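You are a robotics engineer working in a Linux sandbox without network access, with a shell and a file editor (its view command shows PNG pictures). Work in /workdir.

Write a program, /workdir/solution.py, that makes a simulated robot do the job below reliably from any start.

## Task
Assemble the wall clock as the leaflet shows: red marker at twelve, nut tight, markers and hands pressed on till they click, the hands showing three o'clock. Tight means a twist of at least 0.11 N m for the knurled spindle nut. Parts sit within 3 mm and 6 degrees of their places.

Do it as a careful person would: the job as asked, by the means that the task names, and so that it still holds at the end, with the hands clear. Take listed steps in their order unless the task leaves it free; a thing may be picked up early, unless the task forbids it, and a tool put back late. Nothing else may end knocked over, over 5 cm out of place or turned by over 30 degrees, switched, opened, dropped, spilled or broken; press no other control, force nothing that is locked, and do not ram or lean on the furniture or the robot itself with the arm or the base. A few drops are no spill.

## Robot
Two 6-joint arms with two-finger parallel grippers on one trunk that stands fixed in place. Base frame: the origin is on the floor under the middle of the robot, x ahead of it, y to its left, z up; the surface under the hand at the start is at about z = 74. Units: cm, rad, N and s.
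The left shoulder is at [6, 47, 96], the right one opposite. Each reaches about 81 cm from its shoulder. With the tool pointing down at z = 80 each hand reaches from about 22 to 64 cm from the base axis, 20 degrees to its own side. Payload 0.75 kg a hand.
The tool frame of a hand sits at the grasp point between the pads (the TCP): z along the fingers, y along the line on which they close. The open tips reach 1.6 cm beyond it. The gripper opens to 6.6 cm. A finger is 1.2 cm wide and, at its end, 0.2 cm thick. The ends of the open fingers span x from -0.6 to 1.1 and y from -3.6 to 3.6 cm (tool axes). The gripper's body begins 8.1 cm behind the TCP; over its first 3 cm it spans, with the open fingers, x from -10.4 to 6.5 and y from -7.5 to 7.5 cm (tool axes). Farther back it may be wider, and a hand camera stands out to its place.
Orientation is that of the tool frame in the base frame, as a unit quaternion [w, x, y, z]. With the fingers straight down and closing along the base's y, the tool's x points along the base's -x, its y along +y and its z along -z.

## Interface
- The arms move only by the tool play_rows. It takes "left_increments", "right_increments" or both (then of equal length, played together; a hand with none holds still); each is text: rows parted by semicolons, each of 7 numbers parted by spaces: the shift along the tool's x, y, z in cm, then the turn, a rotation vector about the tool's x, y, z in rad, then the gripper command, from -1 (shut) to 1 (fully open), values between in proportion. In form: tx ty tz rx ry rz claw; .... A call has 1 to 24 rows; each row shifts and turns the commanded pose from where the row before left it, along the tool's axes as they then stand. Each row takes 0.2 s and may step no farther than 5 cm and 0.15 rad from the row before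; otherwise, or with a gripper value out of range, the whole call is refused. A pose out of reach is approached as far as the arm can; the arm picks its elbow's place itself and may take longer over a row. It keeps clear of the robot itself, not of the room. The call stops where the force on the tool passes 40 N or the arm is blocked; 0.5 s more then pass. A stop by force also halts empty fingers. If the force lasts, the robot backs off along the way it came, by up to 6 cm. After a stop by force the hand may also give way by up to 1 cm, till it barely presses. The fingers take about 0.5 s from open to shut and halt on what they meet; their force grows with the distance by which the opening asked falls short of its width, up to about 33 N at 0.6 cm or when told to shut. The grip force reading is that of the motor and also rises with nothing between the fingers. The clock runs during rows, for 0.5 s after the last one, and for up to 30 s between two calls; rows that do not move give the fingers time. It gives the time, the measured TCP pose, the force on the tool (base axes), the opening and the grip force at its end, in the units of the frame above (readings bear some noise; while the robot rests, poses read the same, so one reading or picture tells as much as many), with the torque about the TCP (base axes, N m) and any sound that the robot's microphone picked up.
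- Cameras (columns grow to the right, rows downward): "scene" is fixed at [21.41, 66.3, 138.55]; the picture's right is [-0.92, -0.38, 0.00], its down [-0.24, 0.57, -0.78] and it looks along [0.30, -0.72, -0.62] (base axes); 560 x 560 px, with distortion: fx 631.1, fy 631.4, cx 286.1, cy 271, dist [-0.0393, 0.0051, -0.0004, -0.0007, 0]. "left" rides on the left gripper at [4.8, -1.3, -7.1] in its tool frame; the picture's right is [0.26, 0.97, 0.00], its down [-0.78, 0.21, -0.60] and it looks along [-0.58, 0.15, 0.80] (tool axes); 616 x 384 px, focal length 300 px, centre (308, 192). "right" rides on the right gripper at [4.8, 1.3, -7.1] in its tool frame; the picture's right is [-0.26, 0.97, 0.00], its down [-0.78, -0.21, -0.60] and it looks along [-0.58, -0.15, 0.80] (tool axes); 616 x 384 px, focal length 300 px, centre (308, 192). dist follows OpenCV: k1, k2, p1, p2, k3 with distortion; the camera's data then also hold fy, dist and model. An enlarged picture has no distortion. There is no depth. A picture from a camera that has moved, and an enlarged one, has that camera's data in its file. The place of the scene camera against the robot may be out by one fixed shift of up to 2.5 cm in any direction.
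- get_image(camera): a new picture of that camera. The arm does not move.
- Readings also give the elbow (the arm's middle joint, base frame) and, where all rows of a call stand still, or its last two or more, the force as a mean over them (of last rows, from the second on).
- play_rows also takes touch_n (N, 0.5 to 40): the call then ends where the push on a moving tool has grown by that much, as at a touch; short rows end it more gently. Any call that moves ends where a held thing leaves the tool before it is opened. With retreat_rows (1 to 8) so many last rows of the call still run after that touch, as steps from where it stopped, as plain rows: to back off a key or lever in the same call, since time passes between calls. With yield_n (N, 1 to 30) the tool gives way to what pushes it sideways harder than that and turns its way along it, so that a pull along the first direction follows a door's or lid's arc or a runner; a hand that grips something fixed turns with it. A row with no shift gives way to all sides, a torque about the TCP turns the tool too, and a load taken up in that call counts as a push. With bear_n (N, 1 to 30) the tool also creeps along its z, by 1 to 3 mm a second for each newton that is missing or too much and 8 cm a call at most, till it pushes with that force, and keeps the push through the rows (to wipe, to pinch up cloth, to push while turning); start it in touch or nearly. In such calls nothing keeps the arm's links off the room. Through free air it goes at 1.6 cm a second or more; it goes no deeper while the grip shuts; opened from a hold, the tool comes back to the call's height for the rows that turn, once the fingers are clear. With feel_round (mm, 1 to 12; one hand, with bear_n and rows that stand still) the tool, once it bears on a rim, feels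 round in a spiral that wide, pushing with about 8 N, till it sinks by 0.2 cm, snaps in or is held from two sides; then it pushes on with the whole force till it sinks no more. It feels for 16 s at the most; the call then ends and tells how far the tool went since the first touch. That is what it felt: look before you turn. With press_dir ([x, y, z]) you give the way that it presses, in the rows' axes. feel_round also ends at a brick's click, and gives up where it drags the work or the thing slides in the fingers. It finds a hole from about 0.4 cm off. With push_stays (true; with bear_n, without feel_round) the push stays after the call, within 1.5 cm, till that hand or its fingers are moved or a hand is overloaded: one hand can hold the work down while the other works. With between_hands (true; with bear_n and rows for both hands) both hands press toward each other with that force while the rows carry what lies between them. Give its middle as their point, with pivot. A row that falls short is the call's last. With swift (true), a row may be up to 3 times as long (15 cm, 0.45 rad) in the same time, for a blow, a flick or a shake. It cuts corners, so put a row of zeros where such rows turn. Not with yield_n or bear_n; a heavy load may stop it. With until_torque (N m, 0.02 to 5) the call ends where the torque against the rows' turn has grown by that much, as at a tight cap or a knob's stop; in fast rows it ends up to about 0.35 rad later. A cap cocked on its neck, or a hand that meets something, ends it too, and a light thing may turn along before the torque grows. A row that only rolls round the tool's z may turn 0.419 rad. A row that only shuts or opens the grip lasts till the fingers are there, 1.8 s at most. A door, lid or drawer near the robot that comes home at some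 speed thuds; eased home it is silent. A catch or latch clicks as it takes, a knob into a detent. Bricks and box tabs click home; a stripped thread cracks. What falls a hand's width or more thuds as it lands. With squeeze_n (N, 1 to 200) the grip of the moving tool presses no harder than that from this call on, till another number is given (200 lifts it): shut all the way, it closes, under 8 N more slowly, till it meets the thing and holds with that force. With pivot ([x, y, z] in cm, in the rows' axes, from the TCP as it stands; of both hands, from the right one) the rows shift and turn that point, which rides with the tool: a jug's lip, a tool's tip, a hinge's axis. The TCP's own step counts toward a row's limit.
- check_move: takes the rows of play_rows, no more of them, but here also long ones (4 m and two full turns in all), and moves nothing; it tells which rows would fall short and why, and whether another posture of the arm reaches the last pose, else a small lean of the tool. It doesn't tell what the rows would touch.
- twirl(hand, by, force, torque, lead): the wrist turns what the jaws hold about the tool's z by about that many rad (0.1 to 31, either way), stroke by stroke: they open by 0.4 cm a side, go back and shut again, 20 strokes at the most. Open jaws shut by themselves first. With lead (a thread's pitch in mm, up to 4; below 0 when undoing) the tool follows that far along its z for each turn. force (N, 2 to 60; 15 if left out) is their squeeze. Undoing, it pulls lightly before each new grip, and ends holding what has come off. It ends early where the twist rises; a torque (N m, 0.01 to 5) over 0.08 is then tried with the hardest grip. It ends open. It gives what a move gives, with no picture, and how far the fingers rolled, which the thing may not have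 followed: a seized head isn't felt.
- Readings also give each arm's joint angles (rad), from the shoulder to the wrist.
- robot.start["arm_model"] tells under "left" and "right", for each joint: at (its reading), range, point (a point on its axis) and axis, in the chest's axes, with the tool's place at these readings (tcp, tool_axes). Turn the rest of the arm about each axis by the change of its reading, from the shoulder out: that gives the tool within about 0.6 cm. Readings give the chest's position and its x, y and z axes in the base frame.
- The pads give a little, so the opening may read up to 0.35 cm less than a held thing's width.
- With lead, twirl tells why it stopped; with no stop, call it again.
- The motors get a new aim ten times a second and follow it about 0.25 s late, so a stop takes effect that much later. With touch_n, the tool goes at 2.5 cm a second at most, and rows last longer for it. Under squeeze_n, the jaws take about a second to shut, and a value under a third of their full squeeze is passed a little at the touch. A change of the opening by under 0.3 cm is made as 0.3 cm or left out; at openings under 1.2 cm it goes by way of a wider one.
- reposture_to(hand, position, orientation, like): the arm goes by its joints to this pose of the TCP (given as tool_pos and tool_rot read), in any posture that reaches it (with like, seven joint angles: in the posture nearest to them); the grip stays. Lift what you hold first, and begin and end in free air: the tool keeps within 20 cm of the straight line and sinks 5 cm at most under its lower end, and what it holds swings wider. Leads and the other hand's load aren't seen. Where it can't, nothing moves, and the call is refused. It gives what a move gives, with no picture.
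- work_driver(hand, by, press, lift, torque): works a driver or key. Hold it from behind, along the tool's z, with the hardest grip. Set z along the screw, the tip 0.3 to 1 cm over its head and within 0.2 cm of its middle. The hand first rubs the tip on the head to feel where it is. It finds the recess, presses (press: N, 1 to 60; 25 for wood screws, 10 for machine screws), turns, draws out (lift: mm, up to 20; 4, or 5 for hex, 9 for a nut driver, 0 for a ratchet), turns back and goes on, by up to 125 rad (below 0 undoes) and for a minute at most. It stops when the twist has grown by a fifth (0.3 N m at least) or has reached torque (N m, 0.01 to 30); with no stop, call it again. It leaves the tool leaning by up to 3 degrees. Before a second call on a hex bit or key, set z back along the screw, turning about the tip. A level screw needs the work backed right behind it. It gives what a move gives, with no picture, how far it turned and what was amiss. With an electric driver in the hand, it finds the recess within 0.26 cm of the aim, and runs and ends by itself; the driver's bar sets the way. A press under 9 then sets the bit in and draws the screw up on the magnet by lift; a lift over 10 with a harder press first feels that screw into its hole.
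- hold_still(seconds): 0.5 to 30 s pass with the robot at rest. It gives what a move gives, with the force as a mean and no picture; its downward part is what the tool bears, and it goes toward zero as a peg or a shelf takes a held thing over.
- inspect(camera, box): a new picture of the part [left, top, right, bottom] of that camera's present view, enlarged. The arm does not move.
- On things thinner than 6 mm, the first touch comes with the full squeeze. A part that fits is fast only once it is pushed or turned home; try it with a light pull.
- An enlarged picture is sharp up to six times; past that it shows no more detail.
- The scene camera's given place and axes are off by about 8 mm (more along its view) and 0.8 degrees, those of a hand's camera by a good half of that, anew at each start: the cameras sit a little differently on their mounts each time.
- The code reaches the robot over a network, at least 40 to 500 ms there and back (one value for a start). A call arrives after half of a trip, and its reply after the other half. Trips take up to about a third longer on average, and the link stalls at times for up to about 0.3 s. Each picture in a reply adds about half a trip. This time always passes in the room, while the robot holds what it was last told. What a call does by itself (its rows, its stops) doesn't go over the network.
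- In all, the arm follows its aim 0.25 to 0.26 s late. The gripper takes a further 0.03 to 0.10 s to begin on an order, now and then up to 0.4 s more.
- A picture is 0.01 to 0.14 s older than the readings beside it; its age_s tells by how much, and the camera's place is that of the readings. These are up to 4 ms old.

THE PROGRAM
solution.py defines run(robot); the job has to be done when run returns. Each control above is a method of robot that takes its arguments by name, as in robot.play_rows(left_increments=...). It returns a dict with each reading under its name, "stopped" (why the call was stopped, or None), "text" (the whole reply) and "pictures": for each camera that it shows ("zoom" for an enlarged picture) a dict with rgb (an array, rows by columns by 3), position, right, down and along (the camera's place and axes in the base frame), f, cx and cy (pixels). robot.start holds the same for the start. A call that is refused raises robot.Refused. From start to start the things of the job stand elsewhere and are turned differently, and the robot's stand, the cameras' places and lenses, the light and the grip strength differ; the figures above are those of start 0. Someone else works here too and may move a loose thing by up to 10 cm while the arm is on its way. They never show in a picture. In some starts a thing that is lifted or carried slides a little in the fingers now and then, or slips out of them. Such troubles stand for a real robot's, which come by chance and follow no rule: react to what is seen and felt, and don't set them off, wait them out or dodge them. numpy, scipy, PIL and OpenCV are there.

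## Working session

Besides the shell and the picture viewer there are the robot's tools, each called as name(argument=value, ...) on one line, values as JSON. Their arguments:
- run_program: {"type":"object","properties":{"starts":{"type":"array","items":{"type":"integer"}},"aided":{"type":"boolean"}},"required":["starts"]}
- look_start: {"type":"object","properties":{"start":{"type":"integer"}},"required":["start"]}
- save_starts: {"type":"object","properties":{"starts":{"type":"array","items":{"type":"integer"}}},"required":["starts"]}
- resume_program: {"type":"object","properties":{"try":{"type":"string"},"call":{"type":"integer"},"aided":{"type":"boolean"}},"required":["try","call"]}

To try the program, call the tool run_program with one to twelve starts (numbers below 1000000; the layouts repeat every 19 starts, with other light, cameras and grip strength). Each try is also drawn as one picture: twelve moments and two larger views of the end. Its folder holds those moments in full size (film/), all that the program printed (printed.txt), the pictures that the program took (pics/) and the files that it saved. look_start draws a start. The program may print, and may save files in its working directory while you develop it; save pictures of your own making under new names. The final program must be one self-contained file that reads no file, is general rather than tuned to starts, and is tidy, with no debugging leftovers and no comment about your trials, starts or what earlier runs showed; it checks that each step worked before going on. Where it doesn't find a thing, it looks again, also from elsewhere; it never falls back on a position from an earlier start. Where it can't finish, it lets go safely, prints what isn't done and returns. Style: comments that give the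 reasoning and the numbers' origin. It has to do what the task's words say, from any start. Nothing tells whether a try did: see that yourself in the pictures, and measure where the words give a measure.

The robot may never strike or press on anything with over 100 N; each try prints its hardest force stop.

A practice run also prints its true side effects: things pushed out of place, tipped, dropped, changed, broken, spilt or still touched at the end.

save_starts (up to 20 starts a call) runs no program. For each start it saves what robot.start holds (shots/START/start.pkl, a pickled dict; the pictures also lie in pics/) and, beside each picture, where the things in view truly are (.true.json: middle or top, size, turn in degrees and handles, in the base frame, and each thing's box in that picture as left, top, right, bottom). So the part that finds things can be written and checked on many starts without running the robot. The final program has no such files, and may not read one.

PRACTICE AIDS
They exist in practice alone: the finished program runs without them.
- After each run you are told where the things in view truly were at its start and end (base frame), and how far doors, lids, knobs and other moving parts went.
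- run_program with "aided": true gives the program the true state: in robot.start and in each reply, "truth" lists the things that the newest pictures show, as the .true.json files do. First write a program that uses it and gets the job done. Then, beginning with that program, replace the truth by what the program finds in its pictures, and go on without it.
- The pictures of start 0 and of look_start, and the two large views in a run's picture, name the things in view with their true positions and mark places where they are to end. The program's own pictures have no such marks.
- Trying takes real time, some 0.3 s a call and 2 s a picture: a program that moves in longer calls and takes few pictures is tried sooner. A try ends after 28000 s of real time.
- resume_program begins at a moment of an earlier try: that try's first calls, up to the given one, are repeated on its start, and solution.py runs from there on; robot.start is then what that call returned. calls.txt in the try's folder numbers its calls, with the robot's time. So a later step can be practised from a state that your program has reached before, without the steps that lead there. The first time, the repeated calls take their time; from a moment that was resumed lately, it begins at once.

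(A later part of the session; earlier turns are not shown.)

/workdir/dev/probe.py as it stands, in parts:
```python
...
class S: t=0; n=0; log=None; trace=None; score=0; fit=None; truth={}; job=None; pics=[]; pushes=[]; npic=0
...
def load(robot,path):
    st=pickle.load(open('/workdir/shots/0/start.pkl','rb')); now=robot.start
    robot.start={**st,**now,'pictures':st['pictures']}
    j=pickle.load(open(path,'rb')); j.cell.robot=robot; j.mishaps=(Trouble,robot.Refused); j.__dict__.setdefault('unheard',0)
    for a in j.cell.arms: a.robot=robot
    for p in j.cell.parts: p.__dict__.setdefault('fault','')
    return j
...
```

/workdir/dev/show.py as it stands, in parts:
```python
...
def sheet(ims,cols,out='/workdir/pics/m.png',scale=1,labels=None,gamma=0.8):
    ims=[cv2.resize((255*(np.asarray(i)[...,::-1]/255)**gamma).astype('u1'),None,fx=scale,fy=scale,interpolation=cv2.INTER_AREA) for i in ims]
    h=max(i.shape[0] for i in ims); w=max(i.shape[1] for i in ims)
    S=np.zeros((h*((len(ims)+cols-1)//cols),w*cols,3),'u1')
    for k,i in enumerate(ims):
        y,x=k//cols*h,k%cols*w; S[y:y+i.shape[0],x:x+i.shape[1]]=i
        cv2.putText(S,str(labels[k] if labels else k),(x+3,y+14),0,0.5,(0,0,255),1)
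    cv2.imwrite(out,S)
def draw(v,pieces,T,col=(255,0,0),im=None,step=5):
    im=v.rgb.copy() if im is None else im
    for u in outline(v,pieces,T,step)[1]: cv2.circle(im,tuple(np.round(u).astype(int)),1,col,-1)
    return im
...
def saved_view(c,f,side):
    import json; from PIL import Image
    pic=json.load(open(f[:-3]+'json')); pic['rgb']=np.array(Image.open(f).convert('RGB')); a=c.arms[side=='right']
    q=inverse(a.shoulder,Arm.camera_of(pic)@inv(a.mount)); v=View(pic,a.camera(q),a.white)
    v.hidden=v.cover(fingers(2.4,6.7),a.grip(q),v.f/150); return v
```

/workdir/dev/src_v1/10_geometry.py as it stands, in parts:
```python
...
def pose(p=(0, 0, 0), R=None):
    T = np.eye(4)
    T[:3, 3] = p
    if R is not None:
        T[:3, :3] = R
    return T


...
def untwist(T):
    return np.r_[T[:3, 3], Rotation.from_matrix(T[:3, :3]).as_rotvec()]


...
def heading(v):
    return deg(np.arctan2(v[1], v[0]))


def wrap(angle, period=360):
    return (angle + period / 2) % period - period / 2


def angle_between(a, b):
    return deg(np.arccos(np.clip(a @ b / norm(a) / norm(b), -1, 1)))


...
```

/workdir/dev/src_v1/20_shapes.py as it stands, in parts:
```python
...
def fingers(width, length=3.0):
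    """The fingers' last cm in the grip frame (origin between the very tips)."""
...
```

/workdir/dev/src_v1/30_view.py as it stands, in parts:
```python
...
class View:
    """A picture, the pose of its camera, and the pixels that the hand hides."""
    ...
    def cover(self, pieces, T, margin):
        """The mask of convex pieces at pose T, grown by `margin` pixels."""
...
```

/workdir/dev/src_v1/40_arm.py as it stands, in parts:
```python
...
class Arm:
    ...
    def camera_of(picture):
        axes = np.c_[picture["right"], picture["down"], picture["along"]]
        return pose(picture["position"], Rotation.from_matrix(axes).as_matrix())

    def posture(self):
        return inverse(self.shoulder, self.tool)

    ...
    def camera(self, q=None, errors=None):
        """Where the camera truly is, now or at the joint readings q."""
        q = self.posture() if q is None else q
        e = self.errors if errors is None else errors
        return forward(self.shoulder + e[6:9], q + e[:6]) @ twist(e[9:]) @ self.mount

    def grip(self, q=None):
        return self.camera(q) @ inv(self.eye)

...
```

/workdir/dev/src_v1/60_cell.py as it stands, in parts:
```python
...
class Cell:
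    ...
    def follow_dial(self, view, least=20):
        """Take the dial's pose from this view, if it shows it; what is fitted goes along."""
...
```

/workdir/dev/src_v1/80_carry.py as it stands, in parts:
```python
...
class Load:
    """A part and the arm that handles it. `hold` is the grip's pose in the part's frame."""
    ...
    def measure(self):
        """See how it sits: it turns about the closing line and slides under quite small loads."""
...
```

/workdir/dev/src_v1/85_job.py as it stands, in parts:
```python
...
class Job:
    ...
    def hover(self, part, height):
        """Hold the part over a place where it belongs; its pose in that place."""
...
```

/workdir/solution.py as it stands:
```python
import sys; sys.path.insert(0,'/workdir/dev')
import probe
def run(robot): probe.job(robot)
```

run_program(starts=[102,107,113], aided=true)

```text
start 102: the program ran to its end; ended at 1338 s after 999 calls; force stops 0; side effects: none; picture: runs/053_start102/film.png
truly, at the start (base frame, cm): terrazzo clock dial middle [48.1, -11.5, 78.0], turned 83.0 degrees; centre rosette middle [66.8, 8.6, 76.3], turned -89.0 degrees; round hour marker middle [49.7, 6.2, 75.7], turned 41.0 degrees; round hour marker middle [44.0, 23.0, 75.7], turned -141.0 degrees; yellow square hour marker middle [56.4, 28.0, 75.8], turned 8.0 degrees; round hour marker middle [56.2, 6.4, 75.7], turned 28.0 degrees; round hour marker middle [59.9, 15.5, 75.7], turned -19.0 degrees; green square hour marker middle [56.8, -26.0, 76.6], turned -89.0 degrees; round hour marker middle [44.1, -26.4, 75.7], turned -47.0 degrees; round hour marker middle [47.9, -31.5, 75.7], turned -90.0 degrees; blue square hour marker middle [43.7, 18.1, 75.8], turned 86.0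 degrees; round hour marker middle [56.8, -31.2, 76.6], turned -89.0 degrees; round hour marker middle [61.1, -36.4, 75.7], turned -17.0 degrees; red square hour marker middle [51.4, -36.5, 76.6], turned -89.0 degrees; knurled spindle nut middle [66.7, 17.1, 76.4], turned -89.0 degrees; short hour hand middle [68.1, -21.7, 76.3], turned -54.0 degrees
truly, at the end (base frame, cm): terrazzo clock dial middle [48.1, -11.4, 78.0], turned 83.0 degrees; centre rosette middle [48.0, -11.4, 77.9], turned -86.0 degrees; round hour marker middle [56.3, -8.0, 77.7], turned -89.0 degrees; yellow square hour marker middle [49.2, -2.5, 77.7], turned 173.0 degrees; round hour marker middle [42.6, -18.6, 77.7], turned -137.0 degrees; round hour marker middle [39.8, -14.9, 77.7], turned -153.0 degrees; green square hour marker middle [57.0, -12.6, 77.7], turned 173.0 degrees; round hour marker middle [53.5, -4.3, 77.7], turned 127.0 degrees; round hour marker middle [51.5, -19.7, 77.7], turned -76.0 degrees; blue square hour marker middle [46.9, -20.4, 77.7], turned -99.0 degrees; round hour marker middle [55.2, -16.9, 77.7], turned -135.0 degrees; red square hour marker middle [39.1, -10.3, 77.7], turned -96.0 degrees; knurled spindle nut middle [48.1, -11.4, 78.8], turned -84.0 degrees; short hour hand middle [48.3, -9.9, 79.9], turned 82.0 degrees; long minute hand middle [45.2, -11.1, 81.0], turned 82.0 degrees
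659 Trying again (round): it has turned in the fingers
999 The clock is assembled and shows three o'clock.
calls 999 robot s 1338.3 real 1329 cpu 136 rss 319

start 107: the program ran to its end; ended at 1566 s after 999 calls; force stops 0; side effects: none; picture: runs/053_start107/film.png
truly, at the start (base frame, cm): terrazzo clock dial middle [49.1, -8.6, 78.0], turned -89.0 degrees; centre rosette middle [61.3, 7.6, 76.3], turned -89.0 degrees; round hour marker middle [40.6, 9.0, 75.7], turned 64.0 degrees; round hour marker middle [42.7, 24.8, 75.7], turned 13.0 degrees; yellow square hour marker middle [54.4, 23.6, 75.8], turned -128.0 degrees; round hour marker middle [51.5, 6.3, 75.7], turned -173.0 degrees; round hour marker middle [54.5, 14.1, 75.7], turned 180.0 degrees; green square hour marker middle [51.4, -27.1, 76.6], turned -89.0 degrees; round hour marker middle [41.6, -24.9, 75.7], turned 33.0 degrees; round hour marker middle [40.5, -30.7, 75.7], turned -88.0 degrees; blue square hour marker middle [39.8, 19.2, 75.8], turned -71.0 degrees; round hour marker middle [51.5, -32.3, 76.6], turned -89.0 degrees; round hour marker middle [55.8, -36.9, 75.7], turned -24.0 degrees; red square hour marker middle [40.1, -34.1, 75.8], turned -178.0 degrees; knurled spindle nut middle [61.2, 16.1, 76.4], turned -89.0 degrees; short hour hand middle [62.7, -22.6, 76.3], turned -54.0 degrees
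truly, at the end (base frame, cm): terrazzo clock dial middle [49.1, -8.6, 78.0], turned -89.0 degrees; centre rosette middle [49.0, -8.7, 77.9], turned -12.0 degrees; round hour marker middle [44.4, -0.9, 77.7], turned 79.0 degrees; round hour marker middle [41.2, -4.3, 77.7], turned 169.0 degrees; yellow square hour marker middle [49.2, -17.6, 77.7], turned -89.0 degrees; round hour marker middle [56.9, -13.0, 77.7], turned -96.0 degrees; round hour marker middle [44.7, -16.5, 77.7], turned 120.0 degrees; green square hour marker middle [40.1, -8.8, 77.7], turned -89.0 degrees; round hour marker middle [56.8, -4.0, 77.7], turned -92.0 degrees; round hour marker middle [53.4, -0.8, 77.7], turned 157.0 degrees; blue square hour marker middle [48.9, 0.4, 77.7], turned 90.0 degrees; round hour marker middle [53.7, -16.3, 77.7], turned -22.0 degrees; round hour marker middle [41.3, -13.3, 77.7], turned -48.0 degrees; red square hour marker middle [58.1, -8.5, 77.7], turned -89.0 degrees; knurled spindle nut middle [49.1, -8.6, 78.8], turned -157.0 degrees; short hour hand middle [49.1, -10.2, 79.9], turned -89.0 degrees
748 Trying again (nut): it is no longer where it was
999 The clock is assembled and shows three o'clock.
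calls 999 robot s 1566.2 real 1462 cpu 127 rss 418

start 113: the program ran to its end; ended at 1332 s after 927 calls; force stops 0; side effects: none; picture: runs/053_start113/film.png
truly, at the start (base frame, cm): terrazzo clock dial middle [49.1, -7.5, 78.0], turned -89.0 degrees; centre rosette middle [61.3, 8.7, 76.3], turned -89.0 degrees; round hour marker middle [47.3, 7.5, 75.7], turned 72.0 degrees; round hour marker middle [42.5, 28.1, 75.7], turned -88.0 degrees; yellow square hour marker middle [53.0, 29.7, 75.8], turned 89.0 degrees; round hour marker middle [50.7, 11.0, 76.6], turned -89.0 degrees; round hour marker middle [57.1, 18.2, 75.7], turned 155.0 degrees; green square hour marker middle [51.5, -26.0, 76.6], turned -89.0 degrees; round hour marker middle [37.9, -26.5, 75.7], turned 47.0 degrees; round hour marker middle [42.1, -29.3, 75.7], turned -22.0 degrees; blue square hour marker middle [41.7, 14.9, 75.8], turned -70.0 degrees; round hour marker middle [51.6, -31.2, 76.6], turned -89.0 degrees; round hour marker middle [57.5, -35.0, 75.7], turned 50.0 degrees; red square hour marker middle [41.0, -36.9, 75.8], turned -39.0 degrees; knurled spindle nut middle [61.1, 17.2, 76.4], turned -89.0 degrees; short hour hand middle [62.7, -21.5, 76.3], turned -54.0 degrees
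truly, at the end (base frame, cm): terrazzo clock dial middle [49.1, -7.5, 78.0], turned -89.0 degrees; centre rosette middle [49.1, -7.6, 77.9], turned -114.0 degrees; round hour marker middle [56.8, -2.9, 77.7], turned -94.0 degrees; round hour marker middle [44.4, 0.2, 77.7], turned 80.0 degrees; yellow square hour marker middle [49.2, -16.5, 77.7], turned -88.0 degrees; round hour marker middle [41.2, -3.2, 77.7], turned -102.0 degrees; round hour marker middle [53.4, 0.4, 77.7], turned 101.0 degrees; green square hour marker middle [40.1, -7.7, 77.7], turned -89.0 degrees; round hour marker middle [56.9, -11.9, 77.7], turned -115.0 degrees; round hour marker middle [41.4, -12.2, 77.7], turned 88.0 degrees; blue square hour marker middle [48.9, 1.5, 77.7], turned 92.0 degrees; round hour marker middle [53.7, -15.2, 77.7], turned -23.0 degrees; round hour marker middle [44.7, -15.4, 77.7], turned 139.0 degrees; red square hour marker middle [58.1, -7.4, 77.7], turned -90.0 degrees; knurled spindle nut middle [49.1, -7.5, 78.8], turned 163.0 degrees; short hour hand middle [49.1, -9.1, 79.9], turned -89.0 degrees
927 The clock is assembled and shows three o'clock.
calls 927 robot s 1332.0 real 1301 cpu 112 rss 329
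```

```bash
cd /workdir; cp dev/final_v1.py solution.py; ls runs/051_start102/pics/*.png | xargs -n1 basename | sort -n | tail -32 | tr '\n' ' '; echo; ls runs/053_start107/*.pkl | tail -3; for s in 102 107 113; do ./lg.sh 053_start$s 800 | grep -A14 "FIT hour" | head -24; done; cat dev/src/50_dial.py
```

```text
814_zoom.png 822_left.png 823_zoom.png 844_right.png 845_zoom.png 934_right.png 935_zoom.png 938_zoom.png 948_right.png 949_zoom.png 950_zoom.png 952_right.png 953_zoom.png 954_zoom.png 972_right.png 973_zoom.png 974_zoom.png 984_zoom.png 985_zoom.png 995_right.png 996_zoom.png 1000_zoom.png 1008_zoom.png 1009_zoom.png 1020_zoom.png 1031_right.png 1032_zoom.png 1033_right.png 1046_zoom.png 1047_right.png 1056_right.png 1057_zoom.png 
runs/053_start107/job_918.pkl
runs/053_start107/job_966.pkl
runs/053_start107/pics.pkl
905  FIT hour hand try 1
905  move hour hand right from [ 67.3 -19.7 76.2] tilt 0 hold 38
908  see True moved -1 1 1 0.97 [0 8 0] tilt 0/0
914  down True [ 0.2 1.2 -0.7] F -7 -4 3 calls 6 q2 0.90
921  inhand True [-0.4 0.3 0.9] [ 2.1 1.4 -1.8] 0.92 w 1.26
933  enter [-0.2 -1.4 2.1] F -9 -7 12 pushes 2 calls 12 q2 0.85 q4 1.51 tilt 39 hour 8
935  inhand True [ 0.4 0. -0.9] [-1.4 0.9 0.9] 0.76 w 1.26
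939  HEARD ['heard: snap']
940  press True [25] sank 0.9
946  gauge [ 0.02 -0.82] [0 6 -2] tilt 0/0
946  FIT teal minute hand try 1
946  move teal minute hand right from [ 67.5 -31.1 76.4] tilt 0 hold 29 stopover [ 45.5 -28.8 74.8] tilt 0
950  see True moved 0 -1 0 0.99 no truth
954  down True [ 1.2 -0.7 0.6] F -4 -2 2 calls 4 q2 1.03
959  inhand True [ 0.1 0. -0.4] [-4.8 0.6 -0.3] 0.99 w 1.29
918  FIT hour hand try 1
918  move hour hand right from [ 61.7 -21.7 76.4] tilt 0 hold 20
921  see True moved -2 0 2 0.99 [-3 -4 3] tilt 0/0
930  down True [ 1.4 0.1 -1.3] F -4 -2 3 calls 9 q2 1.14
936  inhand True [-1.1 0.4 0.9] [-0.2 -2.9 -0. ] 0.96 w 1.28
954  enter [-0.1 -0.1 3.7] F 1 2 3 pushes 0 calls 18 q2 1.20 q4 0.94 tilt 18 hour 6
956  inhand True [-0. 0. 0.2] [ 0.5 -1.1 0. ] 0.92 w 1.28
959  HEARD ['heard: snap']
960  press True [22] sank 2.8
966  gauge [0.01 0.25] [-1 -2 0] tilt 0/0
966  FIT teal minute hand try 1
966  move teal minute hand right from [ 61.9 -33.2 76.5] tilt 0 hold 20
969  see True moved -1 0 0 1.00 [-2 -2 0] tilt 0/0
974  down True [0.3 0.3 0. ] F 0 0 3 calls 5 q2 1.08
980  inhand True [-0.3 -0.2 -1.3] [-0.6 0.4 0.1] 0.97 w 1.3
838  FIT hour hand try 1
838  move hour hand right from [ 62.1 -20.4 76.2] tilt 0 hold 20
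841  see True moved -2 0 2 0.99 [2 -2 0] tilt 0/0
849  down True [-0.5 0.3 -0.3] F -7 -3 2 calls 8 q2 1.02
855  inhand True [-1. 0.2 0.8] [-0.6 -2.2 -0.1] 0.94 w 1.26
868  enter [0.4 0.5 2.4] F -2 0 9 pushes 0 calls 13 q2 1.09 q4 1.03 tilt 18 hour 6
870  inhand True [-0.1 0.2 0. ] [ 0.2 -2.3 0.1] 0.86 w 1.26
873  HEARD ['heard: snap']
874  press True [22] sank 1.4
880  gauge [ 0.01 -0.52] [2 0 -2] tilt 0/0
880  FIT teal minute hand try 1
880  move teal minute hand right from [ 62.3 -31.9 76.3] tilt 0 hold 20
883  see True moved 0 0 -1 1.00 no truth
896  down True [-1.2 -1.1 -2.4] F -9 -4 3 calls 13 q2 1.00
902  inhand True [-0.5 -0.1 -0.4] [-0.8 -0.5 0.1] 0.97 w 1.28
# --------------------------------------------------------------------------
# The dial
# --------------------------------------------------------------------------

SQUARE_HOURS = {"blue": 9, "green": 6, "yellow": 3, "red": 12}      # as the leaflet shows

# Where the parts on the spindle sit when fitted, in the dial's frame.
SEATS = {"rosette": np.eye(4), "nut": pose(UP * 0.8),
         "hour hand": pose(UP * 1.9) @ turn(2, -90), "minute hand": pose(UP * 2.9)}
SPINDLE = 3.7
NUT_TRAVEL, PITCH = 0.7, 0.125        # the nut meets its thread this far over its seat; cm a turn


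def socket(hour):
    """A socket's mouth in the dial's frame: z up from the face, x toward twelve."""
    return turn(2, -30 * hour) @ pose([SOCKET_RING, 0, 0])


def fit_points(view, points, uv, T):
    """The pose near T at which these points fall on these pixels, and their misses."""
    def misses(x):
        return (view.project(apply(T @ twist(x), points)) - uv).ravel()
    fit = least_squares(misses, np.zeros(6), loss="soft_l1", f_scale=0.5, x_scale=[1, 1, 1, 0.1, 0.1, 0.1])
    return T @ twist(fit.x), norm(fit.fun.reshape(-1, 2), axis=1)


def dark_spots(view):
    """Middles of the compact dark spots that lie on a bright ground."""
    bright = view.rgb.max(2).astype(np.float32)
    white = np.percentile(bright, 97)
    size = int(view.f * 0.15) | 1
    ground = cv2.morphologyEx(cv2.GaussianBlur(bright, (0, 0), 1), cv2.MORPH_CLOSE, np.ones((size, size)))
    dark = ((bright < 0.6 * ground) & (ground > 0.7 * white)).astype(np.uint8)
    spots = []
    for contour in cv2.findContours(dark, cv2.RETR_LIST, cv2.CHAIN_APPROX_NONE)[0]:
        hull = cv2.convexHull(contour)
        m = cv2.moments(hull)
        if m["m00"] > 25 and cv2.contourArea(contour) > 0.85 * m["m00"] and view.shows(hull[:, 0]).all():
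            spots.append([m["m10"] / m["m00"], m["m01"] / m["m00"]])
    return np.array(spots).reshape(-1, 2)


def find_sockets(view, level):
    """The dial's pose, but for whole hours, from its ring of empty sockets."""
    uv = dark_spots(view)
    if len(uv) < 8:
        return None, 0
    spots = view.on_plane(uv, pose(UP * level))
    ring = np.array([socket(hour)[:3, 3] for hour in range(12)])
    best = (0, None, None)
    # Try each pair of spots as neighbours (4.7 cm apart) or as next but one (9 cm).
    for a in spots:
        for b in spots:
            for hour in (1, 2):
                side = ring[hour] - ring[0]
                if abs(norm(b - a) / norm(side) - 1) < 0.2:
                    R = turn(2, heading(b - a) - heading(side))
                    scale = norm(b - a) / norm(side)
                    T = pose(a - apply(R, scale * ring[0])) @ R
                    gaps = norm(apply(T, scale * ring)[:, None] - spots, axis=2)
                    score = np.maximum(1.5 - gaps.min(1), 0).sum()
                    if score > best[0]:
                        best = (score, raised(T, level), gaps)
    _, T, gaps = best
    if T is None or (gaps.min(1) < 1.5).sum() < 7:
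        return None, 0
    hours, nearest = np.flatnonzero(gaps.min(1) < 1.5), gaps.argmin(1)
    for _ in range(3):
        T, _ = fit_points(view, ring[hours], uv[nearest[hours]], T)
        gaps = norm(view.project(apply(T, ring))[:, None] - uv, axis=2)
        hours, nearest = np.flatnonzero(gaps.min(1) < view.f / 200), gaps.argmin(1)
        if len(hours) < 7:
            return None, 0
    return T, len(hours)


class Dial:
    """The dial, known again by its terrazzo pattern once markers fill its sockets."""

    HALF, SCALE = 12, 20          # the map spans 24 cm at 0.5 mm a pixel

    def __init__(self, view, T):
        # Numerals stand 6.4 cm out, at the quarters only. All are of one
        # height, so the two figures of "12" spread the widest.
        flat, valid = view.flat(T, self.HALF, self.SCALE)
        bright = flat.max(2)
        y, x = np.nonzero((bright < 0.68 * np.median(bright[100:-100, 100:-100])) & (valid > 0))
        spots = self.from_map(np.c_[x, y])
        ink = [spots[norm(spots - socket(hour)[:3, 3] * 6.4 / SOCKET_RING, axis=1) < 1.4]
               for hour in range(12)]
        quarters = max((range(k, 12, 3) for k in range(3)), key=lambda hours: min(len(ink[h]) for h in hours))
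        if min(len(ink[hour]) for hour in quarters) < 60:
            raise Trouble("the numerals are not all in view")
        *_, (second, _), (widest, twelve) = sorted((ink[hour].var(0).sum(), hour) for hour in quarters)
        if widest < 1.25 * second:
            raise Trouble("no numeral is clearly the twelve")
        self.pose = T @ turn(2, -30 * twelve)
        self.points, self.looks = self.features(view, self.pose, DIAL_RADIUS - 0.5)

    def from_map(self, uv, half=HALF):
        uv = np.reshape(uv, (-1, 2)) / self.SCALE
        return np.c_[uv[:, 0] - half, half - uv[:, 1], np.zeros(len(uv))]

    def features(self, view, T, radius):
        half = int(radius) + 2
        flat, valid = view.flat(T, half, self.SCALE)
        # The chips are pale; each one's darkest colour channel shows it best.
        keys, looks = cv2.SIFT_create(contrastThreshold=0.02, enable_precise_upscale=True).detectAndCompute(
            flat.min(2), cv2.erode(valid, np.ones((7, 7))))
        if not keys:
            return np.zeros((0, 3)), None
        points = self.from_map([key.pt for key in keys], half)
        inside = norm(points, axis=1) < radius
        return points[inside], looks[inside]

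    def locate(self, view, least=20):
        """The dial's pose by at `least` so many chips in this view, or None."""
        T = self.pose
        # First search wide, as it may have been moved; then lay the picture
        # on the pose found, where the pattern has its true shape.
        for radius, miss in ((DIAL_RADIUS + 6, 0.6), (DIAL_RADIUS, 0.15)):
            points, looks = self.features(view, T, radius)
            if len(points) < least:
                return None
            pairs = np.array([(a.trainIdx, a.queryIdx) for a, b in
                              cv2.BFMatcher().knnMatch(looks, self.looks, k=2)
                              if a.distance < 0.8 * b.distance]).reshape(-1, 2)
            if len(pairs) < least:
                return None
            known, seen = self.points[pairs[:, 0]], points[pairs[:, 1]]
            mapping, agree = cv2.findHomography(known[:, :2], seen[:, :2], cv2.RANSAC, miss)
            if mapping is None or agree.sum() < least:
                return None
            agree = agree[:, 0] > 0
            uv = view.project(apply(T, seen[agree]))
            (x, y), spin = self.rigid(known[agree], seen[agree])
            T, misses = fit_points(view, known[agree], uv, T @ pose([x, y, 0]) @ turn(2, spin))
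        return T if np.median(misses) < view.f / 200 else None

    @staticmethod
    def rigid(a, b):
        a, b = a[:, 0] + 1j * a[:, 1], b[:, 0] + 1j * b[:, 1]
        spin = np.angle(np.vdot(a - a.mean(), b - b.mean()))
        shift = b.mean() - a.mean() * np.exp(1j * spin)
        return (shift.real, shift.imag), deg(spin)
```

```bash
cd /workdir; cat > /tmp/off.py <<'E'
import sys; sys.path.insert(0,'/workdir/dev')
from show import *
def study(calib, run, hover, spindle, after, hold_yaw, tilt):
    j=pickle.load(open(calib,'rb')); c=j.cell; a=c.arms[1]; part=[p for p in c.parts if p.kind=='hour hand'][0]
    d='/workdir/runs/%s/pics/'%run
    f=lambda n:[x for x in glob.glob(d+'%d_*.png'%n)][0]
    v=saved_view(c,f(hover[0]),'right'); print('dial',c.follow_dial(v))
    Tgoal=c.dial.pose@SEATS['hour hand']
    ims=[]
    def sv(n):
        import json; from PIL import Image
        pic=json.load(open(f(n)[:-3]+'json')); pic['rgb']=np.array(Image.open(f(n)).convert('RGB'))
        a.tool=Arm.camera_of(pic)@inv(a.mount); a.width=1.27
        w=View(pic,a.camera(),a.white); w.posture=a.posture(); w.hidden=w.cover(fingers(a.width,6.7),a.grip(),w.f/150); return w
    sv(hover[1])
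    holds=[h for h,_ in part.holds()]
    G=inv(Tgoal)@a.grip()
    hold=min(holds,key=lambda h:norm(untwist(inv(h)@G)[3:])); print('hold yaw',wrap(heading(hold[:2,1])-90),'tilt',angle_between(hold[:3,2],-UP))
    l=Load(c,a,part,hold)
    for pair,place in ((hover[1:],None),(spindle,SEATS['hour hand'])):
        q=list(pair); a.look=lambda *k:sv(q.pop(0)); part.place=place
        sv(pair[0]); n=len(S.pics); h0=l.hold; r=l.measure(); off=inv(Tgoal)@l.pose()
        print(pair,r,'score %.2f'%S.score,'yaw %.1f'%heading(off[:2,0]),'roll/pitch',deg(untwist(off)[3:5]).round(1),'pos',off[:3,3].round(2),'change',deg(untwist(inv(l.hold)@h0)[3:]).round(1))
        for k in pair:
            w=sv(k); ims.append(draw(w,part.pieces,l.pose()))
    v=saved_view(c,f(after[0]),'right'); b=c.dial.pose; c.follow_dial(v); print('dial change',deg(untwist(inv(b)@c.dial.pose)[3:]).round(1),untwist(inv(b)@c.dial.pose)[:3].round(2))
    v=saved_view(c,f(after[1]),'right'); s,T=part.fit(v,c.dial.pose@SEATS['hour hand'],[0.03,0.03,0.3,0.5,0.5,10]); print('after',s,heading((inv(c.dial.pose@SEATS['hour hand'])@T)[:2,0]))
    ims.append(draw(v,part.pieces,T)); return ims
ims=study('runs/053_start107/job_918.pkl','052_start107',(919,920,921),(930,931),(941,942),90,20)
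ims+=ims[-1:]
ims+=study('runs/053_start102/job_905.pkl','051_start102',(972,973,974),(984,985),(995,996),90,20)
sheet(ims,3,scale=0.8)
E
python3 /tmp/off.py; sed -n '919,945p' runs/052_start107/calls.txt | tr '\n' ';'; echo; sed -n '930,1000p' runs/051_start102/calls.txt | tr '\n' ';'
```

```text
dial True
hold yaw 105.0 tilt 20.00000000000001

930 1239.4 s play_rows;931 1240.2 s play_rows;932 1240.9 s play_rows;933 1242.7 s play_rows;934 1243.7 s play_rows;935 1245.5 s play_rows;936 1245.5 s get_image;937 1246.0 s inspect;938 1248.8 s play_rows;939 1254.2 s play_rows;940 1255.2 s play_rows;941 1255.2 s inspect;942 1256.5 s play_rows;943 1257.9 s play_rows;944 1258.8 s play_rows;945 1259.8 s play_rows;946 1260.8 s play_rows;947 1262.6 s play_rows;948 1265.2 s play_rows;949 1265.3 s inspect;950 1265.4 s inspect;951 1266.6 s play_rows;952 1267.8 s play_rows;953 1268.8 s play_rows;954 1269.7 s play_rows;955 1270.5 s play_rows;956 1271.5 s play_rows;957 1273.2 s play_rows;958 1274.5 s play_rows;959 1279.9 s play_rows;960 1280.6 s play_rows;961 1280.7 s inspect;962 1282.0 s play_rows;963 1283.2 s play_rows;964 1284.3 s play_rows;965 1285.3 s play_rows;966 1286.2 s play_rows;967 1287.1 s play_rows;968 1288.1 s play_rows;969 1289.8 s play_rows;970 1293.7 s play_rows;971 1293.7 s get_image;972 1294.2 s inspect;973 1294.3 s get_image;974 1295.5 s play_rows;975 1296.9 s play_rows;976 1297.8 s play_rows;977 1298.6 s play_rows;978 1299.4 s play_rows;979 1300.1 s play_rows;980 1300.9 s play_rows;981 1301.6 s play_rows;982 1302.6 s play_rows;983 1303.4 s play_rows;984 1304.1 s play_rows;985 1304.9 s play_rows;986 1304.9 s inspect;987 1305.0 s get_image;988 1306.1 s play_rows;989 1307.0 s play_rows;990 1308.0 s play_rows;991 1308.8 s play_rows;992 1310.1 s play_rows;993 1311.9 s play_rows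;994 1312.9 s play_rows;995 1314.3 s play_rows;996 1314.3 s get_image;997 1315.0 s inspect;998 1318.1 s play_rows;Traceback (most recent call last):
  File "/tmp/off.py", line 29, in <module>
    ims=study('runs/053_start107/job_918.pkl','052_start107',(919,920,921),(930,931),(941,942),90,20)
  File "/tmp/off.py", line 22, in study
    sv(pair[0]); n=len(S.pics); h0=l.hold; r=l.measure(); off=inv(Tgoal)@l.pose()
                                             ~~~~~~~~~^^
  File "/workdir/dev/probe.py", line 36, in <lambda>
    old=getattr(cls,name); setattr(cls,name,lambda self,*a,**k:f(old,self,*a,**k))
                                                               ~^^^^^^^^^^^^^^^^^
  File "/workdir/dev/probe.py", line 96, in _
    h=l.hold; r=old(l); D=inv(l.hold)@h; v=copy.copy(S.view); v.camera=l.arm.eye; m=l.part.middle(np.eye(4))
                                                     ^^^^^^
AttributeError: type object 'S' has no attribute 'view'
```

View /workdir/pics/m.png

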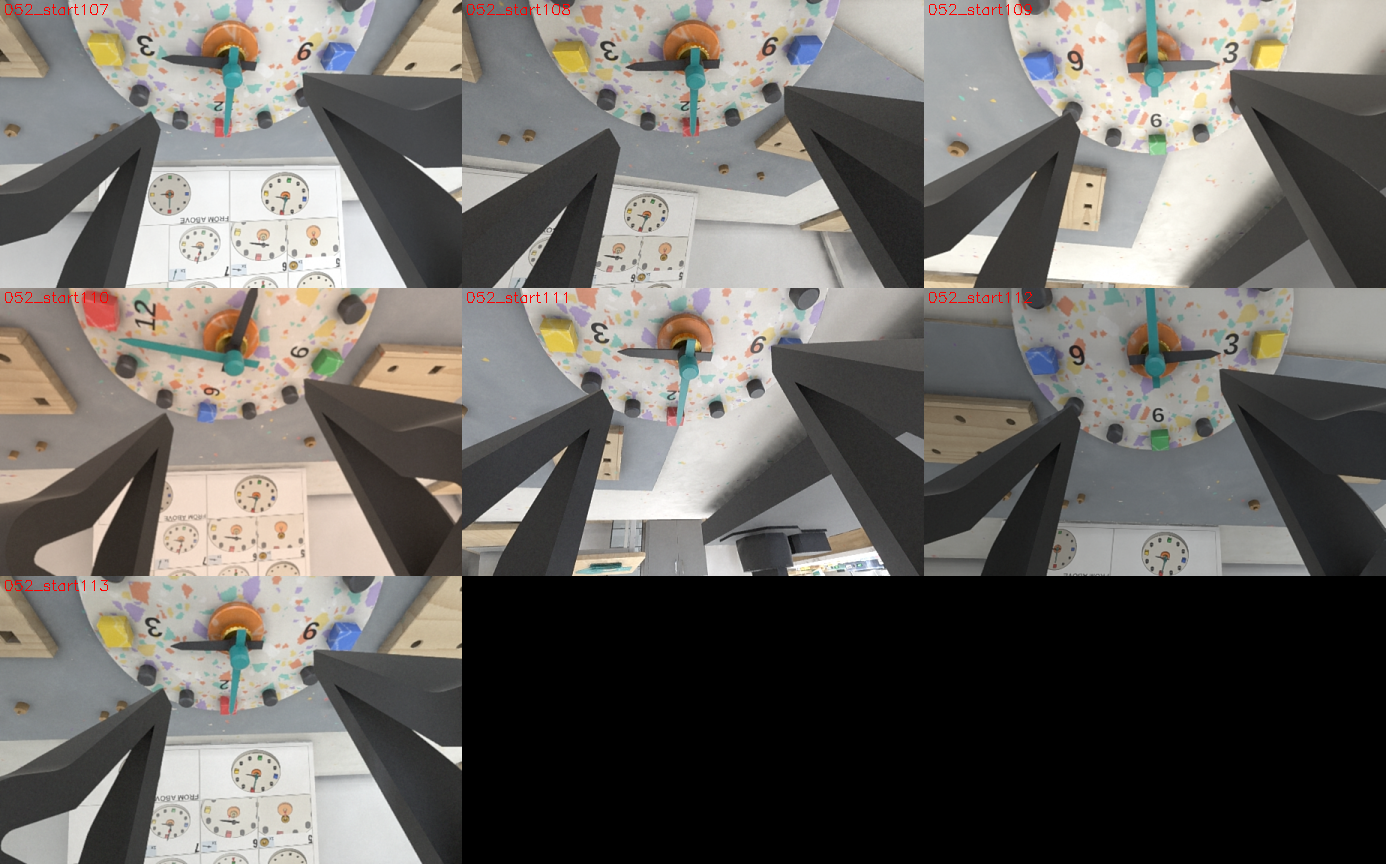

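```bash
cd /workdir; sed -i 's/a.tool=Arm.camera_of(pic)@inv(a.mount); a.width=1.27/a.tool=Arm.camera_of(pic)@inv(a.mount); a.width=1.27/; s/w.hidden=w.cover(fingers(a.width,6.7),a.grip(),w.f\/150); return w/w.hidden=w.cover(fingers(a.width,6.7),a.grip(),w.f\/150); S.view=w; return w/' /tmp/off.py; python3 /tmp/off.py
```

```text
dial True
hold yaw 105.0 tilt 20.00000000000001
(920, 921) True score 0.99 yaw -0.2 roll/pitch [-0.8 -0.9] pos [ 0.07 -0.28  4.82] change [ 2.6 -1.2 -7. ]
(930, 931) True score 0.80 yaw -2.7 roll/pitch [4.  1.6] pos [-0.02 -0.16  0.32] change [ 0.5 -4.9  2.6]
dial change [-0.  -0.2  0. ] [-0.    0.01 -0.01]
after 0.86969376 -4.07287974205384
dial True
hold yaw 45.0 tilt 38.00000000000001
(973, 974) True score 0.89 yaw 0.8 roll/pitch [-0.5  3.3] pos [-0.11  0.1   4.56] change [0.8 4.1 0.1]
(984, 985) True score 0.93 yaw -3.4 roll/pitch [ 0.8 -1.7] pos [-0.26 -0.15  0.36] change [ 2. -0.  1.]
dial change [-0. -0.  0.] [-0.05  0.04 -0.02]
after 0.87962455 -4.051203880335971
```

View /workdir/pics/m.png

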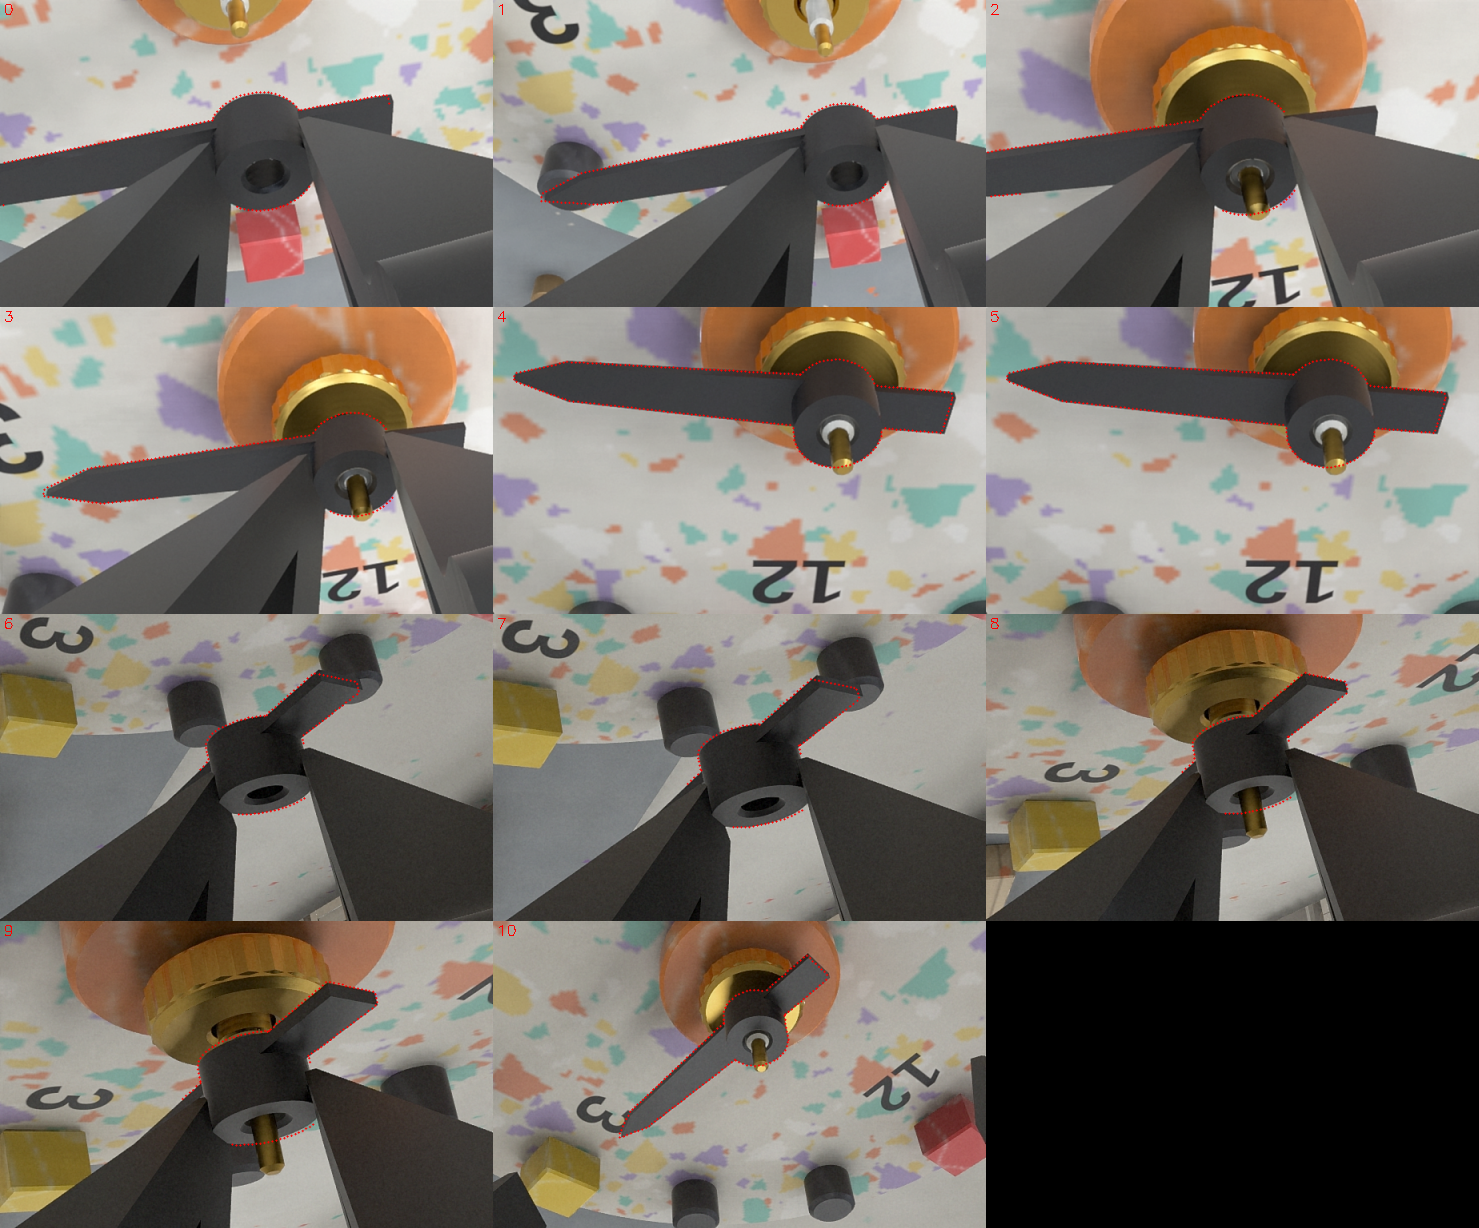

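```bash
cd /workdir; md5sum solution.py dev/final_v1.py
```

```text
7d0a7e43de82d8799b771b7fc0300ac6  solution.py
7d0a7e43de82d8799b771b7fc0300ac6  dev/final_v1.py
```

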